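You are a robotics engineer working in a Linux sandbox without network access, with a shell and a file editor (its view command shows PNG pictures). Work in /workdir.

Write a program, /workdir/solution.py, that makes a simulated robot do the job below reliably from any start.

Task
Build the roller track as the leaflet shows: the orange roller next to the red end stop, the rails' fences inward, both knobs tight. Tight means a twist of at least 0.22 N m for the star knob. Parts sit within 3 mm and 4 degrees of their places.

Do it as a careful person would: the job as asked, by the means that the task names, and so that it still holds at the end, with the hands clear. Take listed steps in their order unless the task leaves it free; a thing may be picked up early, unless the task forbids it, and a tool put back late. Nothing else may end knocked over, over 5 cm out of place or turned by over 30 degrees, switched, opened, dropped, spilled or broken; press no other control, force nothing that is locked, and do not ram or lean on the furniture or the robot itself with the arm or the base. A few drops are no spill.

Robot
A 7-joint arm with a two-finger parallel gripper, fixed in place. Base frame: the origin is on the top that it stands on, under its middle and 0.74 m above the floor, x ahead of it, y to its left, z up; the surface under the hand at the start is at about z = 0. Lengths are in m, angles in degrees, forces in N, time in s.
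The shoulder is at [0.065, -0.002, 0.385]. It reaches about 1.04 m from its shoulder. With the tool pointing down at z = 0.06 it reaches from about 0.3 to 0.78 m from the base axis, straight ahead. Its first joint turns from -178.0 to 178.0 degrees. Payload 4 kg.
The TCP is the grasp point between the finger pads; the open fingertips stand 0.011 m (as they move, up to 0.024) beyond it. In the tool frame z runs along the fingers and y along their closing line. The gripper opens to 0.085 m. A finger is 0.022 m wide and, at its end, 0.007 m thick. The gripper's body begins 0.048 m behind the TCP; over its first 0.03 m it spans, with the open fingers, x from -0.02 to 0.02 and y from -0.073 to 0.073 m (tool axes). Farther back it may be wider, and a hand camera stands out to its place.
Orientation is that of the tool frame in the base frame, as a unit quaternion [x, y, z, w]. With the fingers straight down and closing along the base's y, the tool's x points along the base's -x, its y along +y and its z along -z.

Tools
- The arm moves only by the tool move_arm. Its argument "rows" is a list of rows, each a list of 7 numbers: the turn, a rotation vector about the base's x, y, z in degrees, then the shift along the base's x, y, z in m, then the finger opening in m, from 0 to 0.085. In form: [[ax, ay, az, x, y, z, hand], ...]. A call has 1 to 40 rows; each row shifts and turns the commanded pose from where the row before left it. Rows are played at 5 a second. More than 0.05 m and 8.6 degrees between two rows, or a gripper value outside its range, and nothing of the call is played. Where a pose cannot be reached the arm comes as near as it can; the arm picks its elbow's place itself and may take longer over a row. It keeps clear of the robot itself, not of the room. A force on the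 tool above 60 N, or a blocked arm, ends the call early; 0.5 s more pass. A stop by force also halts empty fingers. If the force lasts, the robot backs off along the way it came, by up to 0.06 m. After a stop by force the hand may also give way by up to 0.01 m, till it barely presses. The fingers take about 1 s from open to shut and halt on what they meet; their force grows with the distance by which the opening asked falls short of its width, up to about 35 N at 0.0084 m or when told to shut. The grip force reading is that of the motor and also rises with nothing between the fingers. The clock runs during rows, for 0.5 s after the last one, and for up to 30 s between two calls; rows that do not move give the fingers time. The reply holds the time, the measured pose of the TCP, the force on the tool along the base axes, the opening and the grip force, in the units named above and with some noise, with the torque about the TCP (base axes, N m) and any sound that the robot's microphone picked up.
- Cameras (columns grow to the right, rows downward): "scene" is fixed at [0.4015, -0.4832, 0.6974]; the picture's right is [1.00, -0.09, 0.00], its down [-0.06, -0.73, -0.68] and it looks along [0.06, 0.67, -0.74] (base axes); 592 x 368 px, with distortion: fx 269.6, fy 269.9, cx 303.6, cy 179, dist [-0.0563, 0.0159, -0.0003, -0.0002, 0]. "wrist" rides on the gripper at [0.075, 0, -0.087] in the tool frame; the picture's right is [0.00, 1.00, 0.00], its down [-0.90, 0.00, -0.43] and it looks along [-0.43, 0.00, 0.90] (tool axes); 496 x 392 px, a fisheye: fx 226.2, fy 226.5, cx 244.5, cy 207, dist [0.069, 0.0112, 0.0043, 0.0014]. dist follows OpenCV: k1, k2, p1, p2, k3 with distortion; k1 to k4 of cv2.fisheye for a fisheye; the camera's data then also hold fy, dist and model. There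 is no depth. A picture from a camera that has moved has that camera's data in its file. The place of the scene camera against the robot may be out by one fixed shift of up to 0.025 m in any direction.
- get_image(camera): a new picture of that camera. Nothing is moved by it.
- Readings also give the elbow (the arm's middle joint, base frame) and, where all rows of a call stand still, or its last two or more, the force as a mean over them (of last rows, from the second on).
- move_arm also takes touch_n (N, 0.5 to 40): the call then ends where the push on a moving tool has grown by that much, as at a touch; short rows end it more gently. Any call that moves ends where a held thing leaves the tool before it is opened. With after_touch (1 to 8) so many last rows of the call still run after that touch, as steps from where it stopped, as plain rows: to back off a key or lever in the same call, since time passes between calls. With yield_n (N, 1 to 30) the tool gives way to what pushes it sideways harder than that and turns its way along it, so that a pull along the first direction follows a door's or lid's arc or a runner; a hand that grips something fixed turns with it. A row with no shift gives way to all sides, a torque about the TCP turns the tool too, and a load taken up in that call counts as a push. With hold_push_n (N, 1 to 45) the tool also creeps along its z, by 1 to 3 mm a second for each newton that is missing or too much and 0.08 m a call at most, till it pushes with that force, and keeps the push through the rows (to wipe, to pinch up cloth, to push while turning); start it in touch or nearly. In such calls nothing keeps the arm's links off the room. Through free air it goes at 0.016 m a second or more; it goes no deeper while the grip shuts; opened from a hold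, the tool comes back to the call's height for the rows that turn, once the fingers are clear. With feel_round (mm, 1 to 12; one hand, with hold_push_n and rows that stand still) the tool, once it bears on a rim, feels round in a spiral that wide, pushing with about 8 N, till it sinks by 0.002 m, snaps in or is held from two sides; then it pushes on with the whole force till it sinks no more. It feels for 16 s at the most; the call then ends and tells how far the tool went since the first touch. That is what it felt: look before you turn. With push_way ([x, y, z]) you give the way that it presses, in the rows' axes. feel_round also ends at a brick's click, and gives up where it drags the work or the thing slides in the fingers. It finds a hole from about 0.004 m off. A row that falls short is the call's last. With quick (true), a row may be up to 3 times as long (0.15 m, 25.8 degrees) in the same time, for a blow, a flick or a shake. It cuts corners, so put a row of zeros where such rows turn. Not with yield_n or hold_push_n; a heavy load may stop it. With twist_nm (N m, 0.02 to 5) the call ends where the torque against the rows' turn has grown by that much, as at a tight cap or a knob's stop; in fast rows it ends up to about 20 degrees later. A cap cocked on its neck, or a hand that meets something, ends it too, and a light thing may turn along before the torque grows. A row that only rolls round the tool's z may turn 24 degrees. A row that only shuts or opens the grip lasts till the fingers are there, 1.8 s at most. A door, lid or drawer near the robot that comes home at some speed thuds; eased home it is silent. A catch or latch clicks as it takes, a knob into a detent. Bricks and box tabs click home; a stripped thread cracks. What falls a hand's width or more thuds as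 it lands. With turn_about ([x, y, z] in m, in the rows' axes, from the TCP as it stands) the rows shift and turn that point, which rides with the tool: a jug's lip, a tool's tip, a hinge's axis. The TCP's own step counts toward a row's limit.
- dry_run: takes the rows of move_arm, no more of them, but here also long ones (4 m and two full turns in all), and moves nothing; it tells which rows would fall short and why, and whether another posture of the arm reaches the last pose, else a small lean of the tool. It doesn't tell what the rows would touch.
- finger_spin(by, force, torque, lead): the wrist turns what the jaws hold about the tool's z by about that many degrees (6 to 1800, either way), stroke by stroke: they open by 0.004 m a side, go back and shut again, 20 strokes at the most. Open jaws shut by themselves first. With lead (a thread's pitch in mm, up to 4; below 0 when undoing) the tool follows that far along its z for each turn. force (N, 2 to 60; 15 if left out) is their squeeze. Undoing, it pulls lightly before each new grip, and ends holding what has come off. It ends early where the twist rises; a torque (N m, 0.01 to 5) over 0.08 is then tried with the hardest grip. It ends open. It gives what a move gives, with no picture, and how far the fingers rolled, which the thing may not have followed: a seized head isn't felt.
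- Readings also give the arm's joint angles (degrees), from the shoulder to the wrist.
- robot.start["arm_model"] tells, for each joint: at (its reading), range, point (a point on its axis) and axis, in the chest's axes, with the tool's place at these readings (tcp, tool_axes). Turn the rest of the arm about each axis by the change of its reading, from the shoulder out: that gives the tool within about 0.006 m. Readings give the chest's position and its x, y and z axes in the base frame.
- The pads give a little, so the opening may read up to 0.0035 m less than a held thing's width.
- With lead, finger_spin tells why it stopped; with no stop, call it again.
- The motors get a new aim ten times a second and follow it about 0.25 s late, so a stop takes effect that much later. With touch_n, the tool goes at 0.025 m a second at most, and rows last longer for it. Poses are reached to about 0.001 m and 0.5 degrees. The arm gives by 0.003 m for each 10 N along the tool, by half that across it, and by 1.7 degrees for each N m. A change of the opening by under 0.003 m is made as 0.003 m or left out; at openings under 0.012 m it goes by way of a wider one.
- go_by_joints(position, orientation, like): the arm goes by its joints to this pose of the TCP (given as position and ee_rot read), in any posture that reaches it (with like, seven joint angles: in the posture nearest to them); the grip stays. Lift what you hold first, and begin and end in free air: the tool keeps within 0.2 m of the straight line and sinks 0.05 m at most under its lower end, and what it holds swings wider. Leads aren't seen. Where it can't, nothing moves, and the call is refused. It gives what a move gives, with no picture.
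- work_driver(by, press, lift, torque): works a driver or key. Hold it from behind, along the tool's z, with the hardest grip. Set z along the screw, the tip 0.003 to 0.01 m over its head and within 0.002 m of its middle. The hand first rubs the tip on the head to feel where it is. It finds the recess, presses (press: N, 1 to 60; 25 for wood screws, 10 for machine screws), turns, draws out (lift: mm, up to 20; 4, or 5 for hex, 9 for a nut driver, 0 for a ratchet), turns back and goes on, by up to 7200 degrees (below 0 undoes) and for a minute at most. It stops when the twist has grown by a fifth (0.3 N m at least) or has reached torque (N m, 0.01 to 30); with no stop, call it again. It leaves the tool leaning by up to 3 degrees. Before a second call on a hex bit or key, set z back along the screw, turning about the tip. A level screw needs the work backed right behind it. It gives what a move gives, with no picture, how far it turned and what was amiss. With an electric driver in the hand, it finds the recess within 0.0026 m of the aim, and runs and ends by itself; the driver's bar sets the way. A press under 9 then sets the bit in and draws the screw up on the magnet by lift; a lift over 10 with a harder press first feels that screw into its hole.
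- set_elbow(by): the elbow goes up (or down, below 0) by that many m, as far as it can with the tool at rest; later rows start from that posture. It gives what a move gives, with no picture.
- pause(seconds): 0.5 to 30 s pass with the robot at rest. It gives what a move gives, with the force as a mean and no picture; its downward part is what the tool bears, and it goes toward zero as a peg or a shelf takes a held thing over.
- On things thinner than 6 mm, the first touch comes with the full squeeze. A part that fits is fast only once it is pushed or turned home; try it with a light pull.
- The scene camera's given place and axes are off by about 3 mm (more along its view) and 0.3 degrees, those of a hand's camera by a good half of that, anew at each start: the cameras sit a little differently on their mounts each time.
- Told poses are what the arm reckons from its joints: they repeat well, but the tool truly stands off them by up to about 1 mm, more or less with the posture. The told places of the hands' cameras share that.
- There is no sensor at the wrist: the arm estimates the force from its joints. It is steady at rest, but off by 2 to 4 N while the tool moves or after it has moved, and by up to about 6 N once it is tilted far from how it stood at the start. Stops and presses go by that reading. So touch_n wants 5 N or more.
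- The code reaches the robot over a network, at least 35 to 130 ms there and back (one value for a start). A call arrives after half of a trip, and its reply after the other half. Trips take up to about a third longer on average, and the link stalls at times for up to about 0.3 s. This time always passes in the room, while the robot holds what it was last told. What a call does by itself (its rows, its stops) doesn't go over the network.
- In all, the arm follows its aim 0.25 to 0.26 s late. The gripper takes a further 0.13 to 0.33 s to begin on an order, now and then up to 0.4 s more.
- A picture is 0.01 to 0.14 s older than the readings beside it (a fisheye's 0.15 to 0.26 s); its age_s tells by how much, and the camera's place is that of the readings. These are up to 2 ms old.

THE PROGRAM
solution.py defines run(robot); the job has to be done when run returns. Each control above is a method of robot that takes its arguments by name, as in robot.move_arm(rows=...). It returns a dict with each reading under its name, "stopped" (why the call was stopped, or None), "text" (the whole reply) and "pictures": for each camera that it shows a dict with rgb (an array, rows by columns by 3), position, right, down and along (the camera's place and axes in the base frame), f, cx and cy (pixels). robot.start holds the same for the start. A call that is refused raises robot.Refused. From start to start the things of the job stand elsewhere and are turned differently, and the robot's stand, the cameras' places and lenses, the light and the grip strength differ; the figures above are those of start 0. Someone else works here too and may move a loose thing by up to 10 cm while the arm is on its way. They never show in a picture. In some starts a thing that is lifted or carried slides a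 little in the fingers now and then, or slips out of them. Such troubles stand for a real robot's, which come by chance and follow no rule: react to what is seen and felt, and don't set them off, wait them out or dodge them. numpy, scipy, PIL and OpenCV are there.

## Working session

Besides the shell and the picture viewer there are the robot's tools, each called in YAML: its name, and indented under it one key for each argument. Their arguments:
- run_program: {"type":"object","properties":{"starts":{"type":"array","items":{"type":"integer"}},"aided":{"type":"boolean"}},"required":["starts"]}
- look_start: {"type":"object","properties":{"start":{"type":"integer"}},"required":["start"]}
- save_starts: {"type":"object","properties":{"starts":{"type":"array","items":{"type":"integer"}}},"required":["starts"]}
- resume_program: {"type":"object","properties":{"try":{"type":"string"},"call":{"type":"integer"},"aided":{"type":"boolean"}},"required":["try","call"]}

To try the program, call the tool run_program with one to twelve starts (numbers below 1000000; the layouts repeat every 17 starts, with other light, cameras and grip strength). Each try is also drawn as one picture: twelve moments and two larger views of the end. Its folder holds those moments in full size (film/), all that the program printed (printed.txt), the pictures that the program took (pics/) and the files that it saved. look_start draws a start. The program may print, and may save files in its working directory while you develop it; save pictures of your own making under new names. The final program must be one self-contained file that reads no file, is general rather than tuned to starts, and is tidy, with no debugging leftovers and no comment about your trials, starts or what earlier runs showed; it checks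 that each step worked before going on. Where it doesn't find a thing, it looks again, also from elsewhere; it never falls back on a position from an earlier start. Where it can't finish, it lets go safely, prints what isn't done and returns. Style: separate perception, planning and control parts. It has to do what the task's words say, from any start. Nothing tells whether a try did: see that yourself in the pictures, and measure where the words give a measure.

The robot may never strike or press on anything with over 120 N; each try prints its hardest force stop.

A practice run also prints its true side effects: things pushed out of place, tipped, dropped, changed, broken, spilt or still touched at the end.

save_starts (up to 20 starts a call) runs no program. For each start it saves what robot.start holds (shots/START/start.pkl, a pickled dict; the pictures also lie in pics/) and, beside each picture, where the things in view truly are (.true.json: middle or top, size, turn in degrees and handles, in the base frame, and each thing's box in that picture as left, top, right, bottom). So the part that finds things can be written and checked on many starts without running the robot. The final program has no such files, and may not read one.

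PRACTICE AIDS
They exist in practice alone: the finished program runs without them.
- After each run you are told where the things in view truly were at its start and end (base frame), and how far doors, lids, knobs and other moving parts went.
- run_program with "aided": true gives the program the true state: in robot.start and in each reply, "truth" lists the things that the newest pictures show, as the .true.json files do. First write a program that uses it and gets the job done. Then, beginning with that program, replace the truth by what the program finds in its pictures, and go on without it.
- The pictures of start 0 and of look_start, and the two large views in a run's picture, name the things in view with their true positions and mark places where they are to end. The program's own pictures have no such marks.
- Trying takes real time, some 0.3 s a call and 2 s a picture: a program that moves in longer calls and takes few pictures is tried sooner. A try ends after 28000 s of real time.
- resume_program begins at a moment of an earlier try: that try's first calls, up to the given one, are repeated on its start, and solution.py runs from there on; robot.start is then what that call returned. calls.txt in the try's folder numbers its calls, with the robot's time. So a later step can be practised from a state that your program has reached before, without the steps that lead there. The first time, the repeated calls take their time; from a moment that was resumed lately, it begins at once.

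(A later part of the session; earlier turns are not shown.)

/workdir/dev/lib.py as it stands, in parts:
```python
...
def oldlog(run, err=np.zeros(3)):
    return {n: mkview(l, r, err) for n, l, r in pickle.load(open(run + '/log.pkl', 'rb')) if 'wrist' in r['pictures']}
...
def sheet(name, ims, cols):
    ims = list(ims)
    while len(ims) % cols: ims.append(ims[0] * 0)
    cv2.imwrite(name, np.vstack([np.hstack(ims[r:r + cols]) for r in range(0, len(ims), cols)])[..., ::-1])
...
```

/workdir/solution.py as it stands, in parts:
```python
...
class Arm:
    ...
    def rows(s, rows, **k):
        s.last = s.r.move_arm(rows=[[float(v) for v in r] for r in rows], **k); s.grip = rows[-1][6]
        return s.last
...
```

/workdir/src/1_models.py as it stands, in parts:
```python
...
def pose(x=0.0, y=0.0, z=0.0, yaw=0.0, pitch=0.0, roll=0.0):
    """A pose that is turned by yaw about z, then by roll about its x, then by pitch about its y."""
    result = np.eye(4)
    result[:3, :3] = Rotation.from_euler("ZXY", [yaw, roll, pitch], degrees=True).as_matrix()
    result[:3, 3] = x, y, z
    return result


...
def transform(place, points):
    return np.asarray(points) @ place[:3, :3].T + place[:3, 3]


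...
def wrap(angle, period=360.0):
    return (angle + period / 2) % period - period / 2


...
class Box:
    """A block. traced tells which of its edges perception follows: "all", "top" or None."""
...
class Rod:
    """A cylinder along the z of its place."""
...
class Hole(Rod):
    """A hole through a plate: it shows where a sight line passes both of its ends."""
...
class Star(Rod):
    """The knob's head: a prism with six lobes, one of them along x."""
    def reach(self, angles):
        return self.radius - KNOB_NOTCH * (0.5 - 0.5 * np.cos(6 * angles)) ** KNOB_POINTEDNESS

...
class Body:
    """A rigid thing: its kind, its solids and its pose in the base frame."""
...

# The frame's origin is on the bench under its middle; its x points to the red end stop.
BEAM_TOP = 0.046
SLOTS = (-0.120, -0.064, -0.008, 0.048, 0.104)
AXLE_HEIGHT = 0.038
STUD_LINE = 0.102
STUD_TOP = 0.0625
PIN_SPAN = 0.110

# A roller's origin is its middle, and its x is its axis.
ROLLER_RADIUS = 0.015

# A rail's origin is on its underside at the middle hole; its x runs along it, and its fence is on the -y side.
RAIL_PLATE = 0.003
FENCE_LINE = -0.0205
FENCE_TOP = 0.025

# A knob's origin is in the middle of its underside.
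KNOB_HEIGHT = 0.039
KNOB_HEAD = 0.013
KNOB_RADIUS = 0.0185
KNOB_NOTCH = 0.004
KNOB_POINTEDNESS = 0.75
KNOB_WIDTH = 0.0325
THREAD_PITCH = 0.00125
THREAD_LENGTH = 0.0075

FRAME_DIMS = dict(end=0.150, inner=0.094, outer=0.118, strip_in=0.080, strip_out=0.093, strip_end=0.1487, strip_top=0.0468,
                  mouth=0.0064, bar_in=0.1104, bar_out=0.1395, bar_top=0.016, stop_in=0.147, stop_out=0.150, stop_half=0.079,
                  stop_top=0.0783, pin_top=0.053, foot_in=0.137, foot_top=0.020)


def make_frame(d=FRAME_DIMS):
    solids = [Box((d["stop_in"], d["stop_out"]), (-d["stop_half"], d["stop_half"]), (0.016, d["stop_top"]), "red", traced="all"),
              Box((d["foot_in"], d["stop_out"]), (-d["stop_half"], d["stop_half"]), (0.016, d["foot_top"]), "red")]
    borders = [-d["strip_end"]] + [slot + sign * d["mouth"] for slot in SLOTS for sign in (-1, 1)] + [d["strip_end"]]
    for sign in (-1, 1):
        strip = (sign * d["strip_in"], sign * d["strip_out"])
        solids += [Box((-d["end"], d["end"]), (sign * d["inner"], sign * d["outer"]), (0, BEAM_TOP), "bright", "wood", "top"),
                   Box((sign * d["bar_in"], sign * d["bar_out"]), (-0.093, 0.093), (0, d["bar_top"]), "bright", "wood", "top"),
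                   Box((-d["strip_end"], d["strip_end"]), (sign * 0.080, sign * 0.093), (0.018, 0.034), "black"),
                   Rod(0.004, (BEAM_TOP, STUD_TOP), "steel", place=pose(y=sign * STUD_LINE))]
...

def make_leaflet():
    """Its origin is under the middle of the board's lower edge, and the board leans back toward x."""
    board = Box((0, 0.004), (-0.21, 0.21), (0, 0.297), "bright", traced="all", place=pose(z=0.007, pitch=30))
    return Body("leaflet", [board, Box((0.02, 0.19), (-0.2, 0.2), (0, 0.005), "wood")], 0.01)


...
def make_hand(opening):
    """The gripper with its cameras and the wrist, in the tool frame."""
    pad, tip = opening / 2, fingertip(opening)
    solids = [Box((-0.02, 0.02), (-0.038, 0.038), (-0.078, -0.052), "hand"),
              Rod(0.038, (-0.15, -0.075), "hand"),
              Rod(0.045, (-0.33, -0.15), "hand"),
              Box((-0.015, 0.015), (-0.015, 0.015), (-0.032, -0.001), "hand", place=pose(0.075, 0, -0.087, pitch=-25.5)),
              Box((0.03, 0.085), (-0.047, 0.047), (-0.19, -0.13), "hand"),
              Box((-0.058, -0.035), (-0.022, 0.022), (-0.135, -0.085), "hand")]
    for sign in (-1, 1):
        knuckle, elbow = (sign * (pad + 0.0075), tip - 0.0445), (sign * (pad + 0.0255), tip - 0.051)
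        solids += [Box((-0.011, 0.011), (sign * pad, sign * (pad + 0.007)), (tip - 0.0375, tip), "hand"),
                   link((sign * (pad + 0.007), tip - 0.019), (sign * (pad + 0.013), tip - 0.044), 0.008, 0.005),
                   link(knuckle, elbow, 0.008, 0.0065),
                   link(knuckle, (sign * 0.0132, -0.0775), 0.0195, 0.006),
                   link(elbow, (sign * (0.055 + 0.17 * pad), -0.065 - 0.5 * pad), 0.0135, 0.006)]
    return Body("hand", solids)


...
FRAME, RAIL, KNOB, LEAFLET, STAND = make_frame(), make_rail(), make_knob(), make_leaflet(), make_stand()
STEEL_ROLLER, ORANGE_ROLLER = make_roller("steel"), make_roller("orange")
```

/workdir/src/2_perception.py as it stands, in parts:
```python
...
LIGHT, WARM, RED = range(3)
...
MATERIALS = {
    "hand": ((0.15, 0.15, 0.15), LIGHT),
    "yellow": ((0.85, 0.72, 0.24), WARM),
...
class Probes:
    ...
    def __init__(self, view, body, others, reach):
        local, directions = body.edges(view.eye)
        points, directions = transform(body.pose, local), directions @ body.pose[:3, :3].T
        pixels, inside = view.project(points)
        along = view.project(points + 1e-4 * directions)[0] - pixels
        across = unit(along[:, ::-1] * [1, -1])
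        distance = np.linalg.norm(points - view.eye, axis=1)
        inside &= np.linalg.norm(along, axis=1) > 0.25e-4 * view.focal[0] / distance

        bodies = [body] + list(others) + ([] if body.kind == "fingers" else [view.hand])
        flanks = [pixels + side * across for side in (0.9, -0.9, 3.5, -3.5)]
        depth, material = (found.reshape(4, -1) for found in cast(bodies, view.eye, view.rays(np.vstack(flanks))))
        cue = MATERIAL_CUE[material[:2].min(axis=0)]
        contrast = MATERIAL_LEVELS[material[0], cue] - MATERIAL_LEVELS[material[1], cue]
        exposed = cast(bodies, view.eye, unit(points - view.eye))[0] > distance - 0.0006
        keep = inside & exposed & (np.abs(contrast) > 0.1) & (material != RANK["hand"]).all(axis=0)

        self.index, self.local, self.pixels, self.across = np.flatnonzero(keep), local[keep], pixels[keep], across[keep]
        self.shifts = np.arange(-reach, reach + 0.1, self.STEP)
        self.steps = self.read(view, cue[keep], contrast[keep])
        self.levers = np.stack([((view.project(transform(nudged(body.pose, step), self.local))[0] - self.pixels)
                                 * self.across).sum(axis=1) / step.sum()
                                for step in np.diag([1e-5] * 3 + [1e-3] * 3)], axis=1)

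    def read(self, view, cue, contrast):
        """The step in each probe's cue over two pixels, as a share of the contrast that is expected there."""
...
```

```bash
cd /workdir; python - <<'E'
s=open('src/1_models.py').read()
a=s.index("# The frame's origin is on the bench"); b=s.index('def make_leaflet')
new='''# The frame's origin is on the bench under its middle; its x points to the red end stop.
BEAM_TOP = 0.046
SLOTS = (-0.120, -0.064, -0.008, 0.048, 0.104)
AXLE_HEIGHT = 0.038
STUD_LINE = 0.102
STUD_TOP = 0.0625
PIN_SPAN = 0.110

# A roller's origin is its middle, and its x is its axis.
ROLLER_RADIUS = 0.015
RACK_TOP = 0.004

# A rail's origin is on its underside at the middle hole; its x runs along it, and its fence is on the -y side.
RAIL_PLATE = 0.003
FENCE_LINE = -0.021
FENCE_TOP = 0.025

# A knob's origin is in the middle of its underside.
KNOB_TOP = 0.038
KNOB_NOTCH = 0.004
KNOB_WIDTH = 0.0325
THREAD_PITCH = 0.00125
THREAD_LENGTH = 0.0075


def make_frame():
    solids = [Box((0.147, 0.150), (-0.079, 0.079), (0.016, 0.0783), "red", traced="all"),
              Box((0.137, 0.150), (-0.079, 0.079), (0.016, 0.020), "red")]
    borders = [-0.1487] + [slot + sign * 0.0064 for slot in SLOTS for sign in (-1, 1)] + [0.1487]
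    for sign in (-1, 1):
        strip = (sign * 0.080, sign * 0.093)
        solids += [Box((-0.150, 0.150), (sign * 0.094, sign * 0.118), (0, BEAM_TOP), "bright", "wood", "top"),
                   Box((sign * 0.1104, sign * 0.1395), (-0.093, 0.093), (0, 0.016), "bright", "wood", "top"),
                   Box((borders[0], borders[-1]), strip, (0.018, 0.034), "black"),
                   Rod(0.004, (BEAM_TOP, STUD_TOP), "steel", place=pose(y=sign * STUD_LINE))]
        solids += [Box(borders[i:i + 2], strip, (0.034, 0.0468), "dark", "black", "top") for i in range(0, 12, 2)]
        solids += [Rod(0.0025, (BEAM_TOP, 0.053), "steel", place=pose(x, sign * STUD_LINE)) for x in (-PIN_SPAN, PIN_SPAN)]
    return Body("frame", solids, 0.005)


def make_roller(material):
    along = pose(pitch=90)
    solids = [Rod(ROLLER_RADIUS, (-0.075, 0.075), material, "all", along)]
    for sign in (-1, 1):
        solids += [Rod(0.0146, (sign * 0.075, sign * 0.0779), "dark", "all", along),
                   Rod(0.004, (sign * 0.0779, sign * 0.091), "steel", None, along)]
    return Body(material + " roller", solids)


def make_rack():
    """The piece of the dark rack under and beside one roller, in that roller's frame."""
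    return Body("rack", [Box((-0.057, 0.057), (-0.07, 0.07), (-ROLLER_RADIUS - RACK_TOP, -ROLLER_RADIUS), "unknown")])


def make_rail():
    solids = [Box((-0.14, 0.14), (-0.0225, 0.015), (0, RAIL_PLATE), "yellow", traced="all"),
              Box((-0.14, 0.14), (-0.0225, -0.0196), (0, FENCE_TOP), "yellow", traced="all")]
    solids += [Hole(radius, (-1e-5, RAIL_PLATE + 1e-5), "hole", "all", pose(x))
               for x, radius in ((-PIN_SPAN, 0.003), (0, 0.0045), (PIN_SPAN, 0.003))]
    return Body("rail", solids)


def make_knob():
    return Body("knob", [Star(0.0187, (0.0258, KNOB_TOP), "dark", "all"),
                         Rod(0.0088, (0.002, 0.0258), "dark", "all"),
                         Rod(0.012, (0, 0.002), "steel")], 0.003)


'''
s=s[:a]+new+s[b:]
s=s.replace('** KNOB_POINTEDNESS','** 0.75').replace('"hand"),','"unknown"),').replace('"hand",\n','"unknown",\n').replace('"hand", place','"unknown", place').replace('"hand")]','"unknown")]')
s=s.replace('STEEL_ROLLER, ORANGE_ROLLER = make_roller("steel"), make_roller("orange")','STEEL_ROLLER, ORANGE_ROLLER, RACK = make_roller("steel"), make_roller("orange"), make_rack()\n')
open('src/1_models.py','w').write(s)
s=open('src/2_perception.py').read()
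s=s.replace('"hand": ((0.15, 0.15, 0.15), LIGHT)','"unknown": ((0.15, 0.15, 0.15), LIGHT)').replace('RANK["hand"]','RANK["unknown"]')
open('src/2_perception.py','w').write(s)
E
grep -n '"hand"' src/*.py
cat > src/3_planning.py <<'E'


# ======================================================================================
# Planning: reach, clearance, grips and routes
# ======================================================================================

SHOULDER = np.array([0.06, 0.0, 0.385])
WRIST_LENGTH = 0.3095
DOWN = pose(roll=180)


def upright(x=0.0, y=0.0, z=0.0, yaw=0.0, pitch=0.0, roll=0.0):
    """A tool pose with the fingers down and the camera toward yaw; pitch leans the wrist that way too."""
    return pose(x, y, z, yaw, pitch, roll) @ DOWN


def posture_of(tool):
    """The wrist's azimuth and radius about the shoulder, the TCP's height, and the hand's swivel, pitch and roll."""
    yaw, roll, pitch = Rotation.from_matrix((tool @ DOWN)[:3, :3]).as_euler("ZXY", degrees=True)
    x, y, _ = tool[:3, 3] - WRIST_LENGTH * tool[:3, 2] - SHOULDER
    azimuth = np.degrees(np.arctan2(y, x))
    return np.array([azimuth, np.hypot(x, y), tool[2, 3], wrap(yaw - azimuth), pitch, roll])


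def tool_in(posture):
    azimuth, radius, height, swivel, pitch, roll = posture
    tool = upright(yaw=azimuth + swivel, pitch=pitch, roll=roll)
    tool[:3, 3] = SHOULDER + transform(pose(yaw=azimuth), [radius, 0, 0]) + WRIST_LENGTH * tool[:3, 2]
    tool[2, 3] = height
    return tool
E
cat > dev/survey_run.py <<'E'

import pickle
def run(robot):
    def told(r):
        T=np.eye(4); T[:3,:3]=Rotation.from_quat(r['ee_rot']).as_matrix(); T[:3,3]=r['position']; return T
    state=robot.start; log=[]
    def go(P):
        nonlocal state
        here=told(state); a=posture_of(here); j7=state['joint angles'][6]; a[3]=j7+wrap(a[3]-j7)
        n=int(max(abs(P[0]-a[0])/5,abs(P[3]-a[3])/7,abs(P[1]-a[1])/.03,3))+1; rows=[]
        for t in np.linspace(0,1,n+1)[1:]:
            T=tool_in(a+(np.array(P)-a)*t)
            d=T[:3,3]-here[:3,3]; r=Rotation.from_matrix(T[:3,:3]@here[:3,:3].T).as_rotvec(degrees=True)
            k=int(np.ceil(max(np.linalg.norm(d)/.048,np.linalg.norm(r)/8.5))); rows+=[[*map(float,r/k),*map(float,d/k),0.085]]*k; here=T
        while rows:
            state=robot.move_arm(rows=rows[:40]); rows=rows[40:]
            if state['stopped']: print(state['text'])
    az=[75,35,-5,-45,-85]
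    if posture_of(told(state))[0]<-5: az=az[::-1]
    for a in az:
        go([a,.33,.32,0,0,0]); state=robot.pause(seconds=0.5); r=robot.get_image(camera='wrist')
        print(a,state['time'],state['position'],state['joint angles']); log.append((str(a),state,r))
    pickle.dump(log,open('log.pkl','wb'))
E
cat src/[1-3]*.py dev/survey_run.py > solution.py; python -c "exec(open('solution.py').read())"
```

```text
src/1_models.py:359:    return Body("hand", solids)
```

run_program:
  starts: [0,1,4,6,11,12,13,14,15]

```text
start 0: the program ran to its end; ended at 19 s after 15 calls; force stops 0; side effects: none; picture: runs/009_start0/film.png
truly, at the start (base frame, m): steel roller middle [0.33, 0.637, 0.019], turned -90.0 degrees; steel roller middle [0.33, 0.413, 0.019], turned -90.0 degrees; steel roller middle [0.33, 0.525, 0.019], turned -90.0 degrees; steel roller middle [0.33, 0.469, 0.019], turned -90.0 degrees; brake roller middle [0.33, 0.581, 0.019], turned -90.0 degrees; guide rail middle [0.282, -0.014, 0.013], turned -3.0 degrees; guide rail middle [0.39, -0.123, 0.013], turned 0.0 degrees; star knob middle [0.414, -0.284, 0.02], turned 42.0 degrees; star knob middle [0.331, -0.224, 0.02], turned -117.0 degrees; track frame middle [0.33, 0.2, 0.039], turned -90.0 degrees
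truly, at the end (base frame, m): steel roller middle [0.33, 0.637, 0.019], turned -90.0 degrees; steel roller middle [0.33, 0.413, 0.019], turned -90.0 degrees; steel roller middle [0.33, 0.525, 0.019], turned -90.0 degrees; steel roller middle [0.33, 0.469, 0.019], turned -90.0 degrees; brake roller middle [0.33, 0.581, 0.019], turned -90.0 degrees; guide rail middle [0.282, -0.014, 0.013], turned -3.0 degrees; guide rail middle [0.39, -0.123, 0.013], turned 0.0 degrees; star knob middle [0.414, -0.284, 0.02], turned 42.0 degrees; star knob middle [0.331, -0.224, 0.02], turned -117.0 degrees
75 4.8 [0.1453, 0.3185, 0.3209] [81.2, 8.8, 7.3, 114.1, -1.3, 57.1, 1.8]
35 8.4 [0.3302, 0.1892, 0.3202] [55.2, 9.1, 23.8, 114.4, -4.7, 57.4, 5.9]
-5 11.7 [0.3885, -0.0286, 0.3201] [32.1, 10.3, 43.2, 115.0, -7.9, 57.8, 10.0]
-45 15.2 [0.2934, -0.2334, 0.3203] [4.9, 12.8, 60.2, 115.4, -13.0, 58.6, 16.6]
-85 18.7 [0.0886, -0.3289, 0.3198] [-28.3, 16.8, 71.7, 115.4, -18.7, 60.7, 23.8]

start 1: the program ran to its end; ended at 19 s after 15 calls; force stops 0; side effects: none; picture: runs/009_start1/film.png
truly, at the start (base frame, m): steel roller middle [0.28, 0.587, 0.019], turned -90.0 degrees; steel roller middle [0.28, 0.363, 0.019], turned -90.0 degrees; steel roller middle [0.28, 0.475, 0.019], turned -90.0 degrees; steel roller middle [0.28, 0.419, 0.019], turned -90.0 degrees; brake roller middle [0.28, 0.531, 0.019], turned -90.0 degrees; guide rail middle [0.298, -0.07, 0.013], turned 2.0 degrees; guide rail middle [0.3, -0.156, 0.013], turned -1.0 degrees; star knob middle [0.26, -0.322, 0.02], turned 6.0 degrees; star knob middle [0.531, -0.177, 0.02], turned 26.0 degrees; leaflet middle [0.528, 0.236, 0.133], turned -88.0 degrees; track frame middle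 [0.28, 0.15, 0.039], turned -90.0 degrees
truly, at the end (base frame, m): steel roller middle [0.28, 0.587, 0.019], turned -90.0 degrees; steel roller middle [0.28, 0.363, 0.019], turned -90.0 degrees; steel roller middle [0.28, 0.475, 0.019], turned -90.0 degrees; steel roller middle [0.28, 0.419, 0.019], turned -90.0 degrees; brake roller middle [0.28, 0.531, 0.019], turned -90.0 degrees; guide rail middle [0.298, -0.07, 0.013], turned 2.0 degrees; guide rail middle [0.3, -0.156, 0.013], turned -1.0 degrees; star knob middle [0.26, -0.322, 0.02], turned 6.0 degrees; star knob middle [0.531, -0.177, 0.02], turned 26.0 degrees
75 5.4 [0.1453, 0.3192, 0.3198] [79.5, 9.0, 5.0, 113.9, -0.6, 57.2, 1.1]
35 8.8 [0.3301, 0.1891, 0.3199] [57.0, 8.9, 25.8, 114.9, -4.8, 56.9, 5.8]
-5 12.1 [0.3884, -0.0286, 0.32] [32.6, 10.7, 44.7, 114.8, -9.0, 58.2, 11.5]
-45 15.5 [0.2939, -0.2338, 0.32] [5.4, 13.4, 61.1, 115.2, -13.6, 58.9, 16.9]
-85 19.0 [0.0884, -0.3285, 0.3198] [-26.8, 17.5, 73.6, 115.5, -19.1, 60.9, 24.4]

start 4: the program ran to its end; ended at 18 s after 15 calls; force stops 0; side effects: none; picture: runs/009_start4/film.png
truly, at the start (base frame, m): steel roller middle [0.33, 0.737, 0.019], turned -90.0 degrees; steel roller middle [0.33, 0.513, 0.019], turned -90.0 degrees; steel roller middle [0.33, 0.625, 0.019], turned -90.0 degrees; steel roller middle [0.33, 0.569, 0.019], turned -90.0 degrees; brake roller middle [0.33, 0.681, 0.019], turned -90.0 degrees; guide rail middle [0.329, 0.087, 0.013], turned -8.0 degrees; guide rail middle [0.354, -0.044, 0.013], turned 15.0 degrees; star knob middle [0.151, -0.095, 0.02], turned -124.0 degrees; star knob middle [0.283, -0.14, 0.02], turned -111.0 degrees; track frame middle [0.33, 0.3, 0.039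], turned -90.0 degrees
truly, at the end (base frame, m): steel roller middle [0.33, 0.737, 0.019], turned -90.0 degrees; steel roller middle [0.33, 0.513, 0.019], turned -90.0 degrees; steel roller middle [0.33, 0.625, 0.019], turned -90.0 degrees; steel roller middle [0.33, 0.569, 0.019], turned -90.0 degrees; brake roller middle [0.33, 0.681, 0.019], turned -90.0 degrees; guide rail middle [0.329, 0.087, 0.013], turned -8.0 degrees; guide rail middle [0.354, -0.044, 0.013], turned 15.0 degrees; star knob middle [0.151, -0.095, 0.02], turned -124.0 degrees; star knob middle [0.283, -0.14, 0.02], turned -111.0 degrees
75 4.4 [0.1455, 0.3192, 0.3197] [78.6, 9.0, 4.5, 114.1, -0.9, 56.9, 1.6]
35 7.9 [0.3299, 0.1885, 0.3196] [56.6, 9.2, 25.3, 114.5, -4.6, 57.6, 5.9]
-5 11.3 [0.3889, -0.0288, 0.3199] [30.1, 9.9, 41.2, 115.1, -7.8, 57.4, 9.7]
-45 14.6 [0.2931, -0.2325, 0.3196] [3.4, 12.7, 58.3, 115.3, -12.7, 58.7, 15.9]
-85 18.1 [0.0891, -0.329, 0.3195] [-27.5, 17.0, 72.4, 115.5, -18.6, 60.5, 23.7]

start 6: the program ran to its end; ended at 21 s after 15 calls; force stops 0; side effects: none; picture: runs/009_start6/film.png
truly, at the start (base frame, m): steel roller middle [0.33, 0.337, 0.019], turned -90.0 degrees; steel roller middle [0.33, 0.113, 0.019], turned -90.0 degrees; steel roller middle [0.33, 0.225, 0.019], turned -90.0 degrees; steel roller middle [0.33, 0.169, 0.019], turned -90.0 degrees; brake roller middle [0.33, 0.281, 0.019], turned -90.0 degrees; guide rail middle [0.357, -0.313, 0.013], turned 9.0 degrees; guide rail middle [0.314, -0.392, 0.013], turned 0.0 degrees; star knob middle [0.215, -0.563, 0.02], turned -128.0 degrees; star knob middle [0.359, -0.48, 0.02], turned -173.0 degrees; leaflet middle [0.645, -0.202, 0.133], turned -86.0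 degrees; track frame middle [0.33, -0.1, 0.039], turned -90.0 degrees
truly, at the end (base frame, m): steel roller middle [0.33, 0.337, 0.019], turned -90.0 degrees; steel roller middle [0.33, 0.113, 0.019], turned -90.0 degrees; steel roller middle [0.33, 0.225, 0.019], turned -90.0 degrees; steel roller middle [0.33, 0.169, 0.019], turned -90.0 degrees; brake roller middle [0.33, 0.281, 0.019], turned -90.0 degrees; guide rail middle [0.357, -0.313, 0.013], turned 9.0 degrees; guide rail middle [0.314, -0.392, 0.013], turned 0.0 degrees; star knob middle [0.215, -0.563, 0.02], turned -128.0 degrees
-85 6.8 [0.0888, -0.3281, 0.321] [-52.3, 9.8, 38.2, 114.7, -7.1, 57.9, 9.0]
-45 10.1 [0.2934, -0.234, 0.3202] [-28.0, 9.0, 19.7, 114.3, -3.4, 57.3, 4.2]
-5 13.7 [0.3887, -0.0287, 0.3201] [-4.9, 8.9, 0.9, 114.1, -0.7, 56.9, 1.3]
35 17.3 [0.3302, 0.1893, 0.3202] [19.4, 9.9, -17.9, 113.4, 3.6, 57.2, -4.2]
75 20.6 [0.1457, 0.3187, 0.3199] [44.2, 11.7, -35.9, 113.2, 8.2, 57.2, -8.8]

start 11: the program ran to its end; ended at 22 s after 15 calls; force stops 0; side effects: none; picture: runs/009_start11/film.png
truly, at the start (base frame, m): steel roller middle [0.33, 0.537, 0.019], turned -90.0 degrees; steel roller middle [0.33, 0.313, 0.019], turned -90.0 degrees; steel roller middle [0.33, 0.425, 0.019], turned -90.0 degrees; steel roller middle [0.33, 0.369, 0.019], turned -90.0 degrees; brake roller middle [0.33, 0.481, 0.019], turned -90.0 degrees; guide rail middle [0.304, -0.129, 0.013], turned -179.0 degrees; guide rail middle [0.415, -0.206, 0.013], turned -6.0 degrees; star knob middle [0.203, -0.228, 0.02], turned 177.0 degrees; star knob middle [0.306, -0.354, 0.02], turned 79.0 degrees; leaflet middle [0.634, 0.097, 0.133], turned -94.0 degrees; track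 frame middle [0.33, 0.1, 0.039], turned -90.0 degrees
truly, at the end (base frame, m): steel roller middle [0.33, 0.537, 0.019], turned -90.0 degrees; steel roller middle [0.33, 0.313, 0.019], turned -90.0 degrees; steel roller middle [0.33, 0.425, 0.019], turned -90.0 degrees; steel roller middle [0.33, 0.369, 0.019], turned -90.0 degrees; brake roller middle [0.33, 0.481, 0.019], turned -90.0 degrees; guide rail middle [0.304, -0.129, 0.013], turned -179.0 degrees; guide rail middle [0.415, -0.206, 0.013], turned -6.0 degrees; star knob middle [0.203, -0.228, 0.02], turned 177.0 degrees; star knob middle [0.306, -0.354, 0.02], turned 79.0 degrees
75 7.1 [0.1454, 0.3187, 0.3187] [32.5, 15.2, -51.4, 112.9, 14.0, 58.2, -15.3]
35 10.9 [0.33, 0.1892, 0.3197] [3.3, 12.1, -36.8, 113.0, 8.3, 57.6, -8.6]
-5 14.4 [0.3885, -0.0286, 0.3198] [-20.2, 9.9, -17.6, 113.5, 3.9, 57.1, -4.8]
-45 18.0 [0.2932, -0.2332, 0.3201] [-43.4, 8.9, 2.2, 114.1, -0.6, 56.9, 1.3]
-85 21.4 [0.0891, -0.3292, 0.3196] [-69.7, 9.0, 17.9, 114.3, -3.5, 57.2, 4.4]

start 12: the program ran to its end; ended at 21 s after 15 calls; force stops 0; side effects: none; picture: runs/009_start12/film.png
truly, at the start (base frame, m): steel roller middle [0.28, 0.587, 0.019], turned -90.0 degrees; steel roller middle [0.28, 0.363, 0.019], turned -90.0 degrees; steel roller middle [0.28, 0.475, 0.019], turned -90.0 degrees; steel roller middle [0.28, 0.419, 0.019], turned -90.0 degrees; brake roller middle [0.28, 0.531, 0.019], turned -90.0 degrees; guide rail middle [0.23, -0.099, 0.013], turned 1.0 degrees; guide rail middle [0.27, -0.165, 0.013], turned 3.0 degrees; star knob middle [0.229, -0.311, 0.02], turned 85.0 degrees; star knob middle [0.434, -0.236, 0.02], turned 19.0 degrees; leaflet middle [0.566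, 0.209, 0.133], turned -73.0 degrees; track frame middle [0.28, 0.15, 0.039], turned -90.0 degrees
truly, at the end (base frame, m): steel roller middle [0.28, 0.587, 0.019], turned -90.0 degrees; steel roller middle [0.28, 0.363, 0.019], turned -90.0 degrees; steel roller middle [0.28, 0.475, 0.019], turned -90.0 degrees; steel roller middle [0.28, 0.419, 0.019], turned -90.0 degrees; brake roller middle [0.28, 0.531, 0.019], turned -90.0 degrees; guide rail middle [0.23, -0.099, 0.013], turned 1.0 degrees; guide rail middle [0.27, -0.165, 0.013], turned 3.0 degrees; star knob middle [0.229, -0.311, 0.02], turned 85.0 degrees; star knob middle [0.434, -0.236, 0.02], turned 19.0 degrees
75 6.4 [0.1459, 0.3184, 0.319] [46.3, 11.7, -33.5, 113.2, 7.7, 57.3, -8.5]
35 10.0 [0.3296, 0.1896, 0.3195] [21.3, 9.7, -15.6, 113.7, 3.0, 56.9, -3.1]
-5 13.7 [0.3885, -0.0285, 0.3206] [-2.7, 9.0, 3.1, 113.8, -0.9, 57.4, 1.3]
-45 17.1 [0.2936, -0.2336, 0.32] [-26.0, 9.0, 22.0, 114.5, -3.9, 57.2, 4.8]
-85 20.7 [0.0895, -0.3284, 0.3201] [-50.5, 10.1, 40.4, 114.8, -7.7, 57.9, 9.5]

start 13: the program ran to its end; ended at 19 s after 15 calls; force stops 0; side effects: none; picture: runs/009_start13/film.png
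truly, at the start (base frame, m): steel roller middle [0.33, 0.637, 0.019], turned -90.0 degrees; steel roller middle [0.33, 0.413, 0.019], turned -90.0 degrees; steel roller middle [0.33, 0.525, 0.019], turned -90.0 degrees; steel roller middle [0.33, 0.469, 0.019], turned -90.0 degrees; brake roller middle [0.33, 0.581, 0.019], turned -90.0 degrees; guide rail middle [0.293, 0.003, 0.013], turned -3.0 degrees; guide rail middle [0.26, -0.116, 0.013], turned -13.0 degrees; star knob middle [0.249, -0.235, 0.02], turned 175.0 degrees; star knob middle [0.312, -0.22, 0.02], turned 110.0 degrees; leaflet middle [0.581, 0.273, 0.133], turned -95.0 degrees; track frame middle [0.33, 0.2, 0.039], turned -90.0 degrees
truly, at the end (base frame, m): steel roller middle [0.33, 0.637, 0.019], turned -90.0 degrees; steel roller middle [0.33, 0.413, 0.019], turned -90.0 degrees; steel roller middle [0.33, 0.525, 0.019], turned -90.0 degrees; steel roller middle [0.33, 0.469, 0.019], turned -90.0 degrees; brake roller middle [0.33, 0.581, 0.019], turned -90.0 degrees; guide rail middle [0.293, 0.003, 0.013], turned -3.0 degrees; guide rail middle [0.26, -0.116, 0.013], turned -13.0 degrees; star knob middle [0.249, -0.235, 0.02], turned 175.0 degrees; star knob middle [0.312, -0.22, 0.02], turned 110.0 degrees
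75 5.6 [0.1456, 0.3185, 0.3204] [76.8, 8.9, 2.0, 113.9, 0.0, 57.1, 0.0]
35 9.1 [0.3297, 0.1897, 0.3198] [53.8, 9.0, 22.3, 114.5, -4.6, 57.3, 6.0]
-5 12.3 [0.3885, -0.0288, 0.3205] [30.8, 10.1, 42.0, 114.9, -7.9, 57.8, 9.9]
-45 15.8 [0.2938, -0.2337, 0.3193] [3.7, 12.7, 58.7, 115.4, -12.8, 58.4, 16.2]
-85 19.3 [0.0885, -0.3282, 0.3205] [-28.3, 16.5, 71.3, 115.3, -18.0, 60.8, 23.0]

start 14: the program ran to its end; ended at 19 s after 15 calls; force stops 0; side effects: none; picture: runs/009_start14/film.png
truly, at the start (base frame, m): steel roller middle [0.33, 0.737, 0.019], turned -90.0 degrees; steel roller middle [0.33, 0.513, 0.019], turned -90.0 degrees; steel roller middle [0.33, 0.625, 0.019], turned -90.0 degrees; steel roller middle [0.33, 0.569, 0.019], turned -90.0 degrees; brake roller middle [0.33, 0.681, 0.019], turned -90.0 degrees; guide rail middle [0.29, 0.108, 0.013], turned 2.0 degrees; guide rail middle [0.424, -0.027, 0.013], turned -27.0 degrees; star knob middle [0.288, -0.17, 0.02], turned -59.0 degrees; star knob middle [0.423, -0.155, 0.02], turned -138.0 degrees; track frame middle [0.33, 0.3, 0.039], turned -90.0 degrees
truly, at the end (base frame, m): steel roller middle [0.33, 0.737, 0.019], turned -90.0 degrees; steel roller middle [0.33, 0.513, 0.019], turned -90.0 degrees; steel roller middle [0.33, 0.625, 0.019], turned -90.0 degrees; steel roller middle [0.33, 0.569, 0.019], turned -90.0 degrees; brake roller middle [0.33, 0.681, 0.019], turned -90.0 degrees; guide rail middle [0.29, 0.108, 0.013], turned 2.0 degrees; guide rail middle [0.424, -0.027, 0.013], turned -27.0 degrees; star knob middle [0.288, -0.17, 0.02], turned -59.0 degrees; star knob middle [0.423, -0.155, 0.02], turned -138.0 degrees
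75 4.2 [0.1453, 0.3192, 0.3199] [76.4, 8.9, 1.8, 114.1, -0.3, 56.8, 0.8]
35 7.9 [0.3304, 0.1885, 0.3199] [53.7, 9.2, 22.3, 114.3, -4.4, 57.6, 5.3]
-5 11.4 [0.3888, -0.0287, 0.3197] [27.8, 9.7, 38.3, 115.0, -7.0, 57.4, 9.0]
-45 15.0 [0.2934, -0.2329, 0.3199] [3.3, 12.6, 57.8, 115.2, -12.1, 58.6, 15.3]
-85 18.6 [0.0885, -0.3283, 0.3196] [-28.7, 16.2, 70.6, 115.5, -17.9, 60.3, 22.6]

start 15: the program ran to its end; ended at 20 s after 15 calls; force stops 0; side effects: none; picture: runs/009_start15/film.png
truly, at the start (base frame, m): steel roller middle [0.613, 0.146, 0.019], turned -135.0 degrees; steel roller middle [0.455, -0.012, 0.019], turned -135.0 degrees; steel roller middle [0.534, 0.067, 0.019], turned -135.0 degrees; steel roller middle [0.494, 0.028, 0.019], turned -135.0 degrees; brake roller middle [0.573, 0.107, 0.019], turned -135.0 degrees; guide rail middle [0.13, -0.305, 0.013], turned -43.0 degrees; guide rail middle [0.031, -0.32, 0.013], turned -55.0 degrees; star knob middle [-0.104, -0.353, 0.02], turned 168.0 degrees; star knob middle [0.095, -0.617, 0.02], turned -117.0 degrees; leaflet middle [0.453, -0.462, 0.133], turned -134.0 degrees; track frame middle [0.304, -0.163, 0.039], turned -135.0 degrees
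truly, at the end (base frame, m): steel roller middle [0.613, 0.146, 0.019], turned -135.0 degrees; steel roller middle [0.455, -0.012, 0.019], turned -135.0 degrees; steel roller middle [0.534, 0.067, 0.019], turned -135.0 degrees; steel roller middle [0.494, 0.028, 0.019], turned -135.0 degrees; brake roller middle [0.573, 0.107, 0.019], turned -135.0 degrees; guide rail middle [0.13, -0.305, 0.013], turned -43.0 degrees; guide rail middle [0.031, -0.32, 0.013], turned -55.0 degrees; star knob middle [-0.104, -0.353, 0.02], turned 168.0 degrees; star knob middle [0.095, -0.617, 0.02], turned -117.0 degrees
-85 4.9 [0.0884, -0.3287, 0.3196] [-96.2, 9.5, -12.5, 113.7, 2.4, 56.9, -2.4]
-45 8.6 [0.2935, -0.2331, 0.3194] [-71.8, 11.5, -31.1, 113.0, 6.9, 57.4, -7.5]
-5 12.3 [0.3884, -0.0286, 0.3199] [-44.3, 14.1, -47.2, 112.6, 12.3, 58.4, -13.6]
35 15.7 [0.3304, 0.1893, 0.3204] [-14.1, 18.3, -61.3, 112.4, 18.6, 59.9, -20.2]
75 19.4 [0.1456, 0.3178, 0.3204] [21.2, 22.2, -69.6, 112.3, 23.4, 61.7, -26.0]
```

```bash
cd /workdir; cat > dev/t11.py <<'E'
exec(open('dev/lib.py').read())
ims=[]
for s in (1,4,6,15):
    V=oldlog(f'runs/009_start{s}'); ims+=[V[k].rgb for k in ('75','35','-5','-45','-85')]
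sheet('m1.png',ims,5)
E
python dev/t11.py
```

```text
(no output)
```

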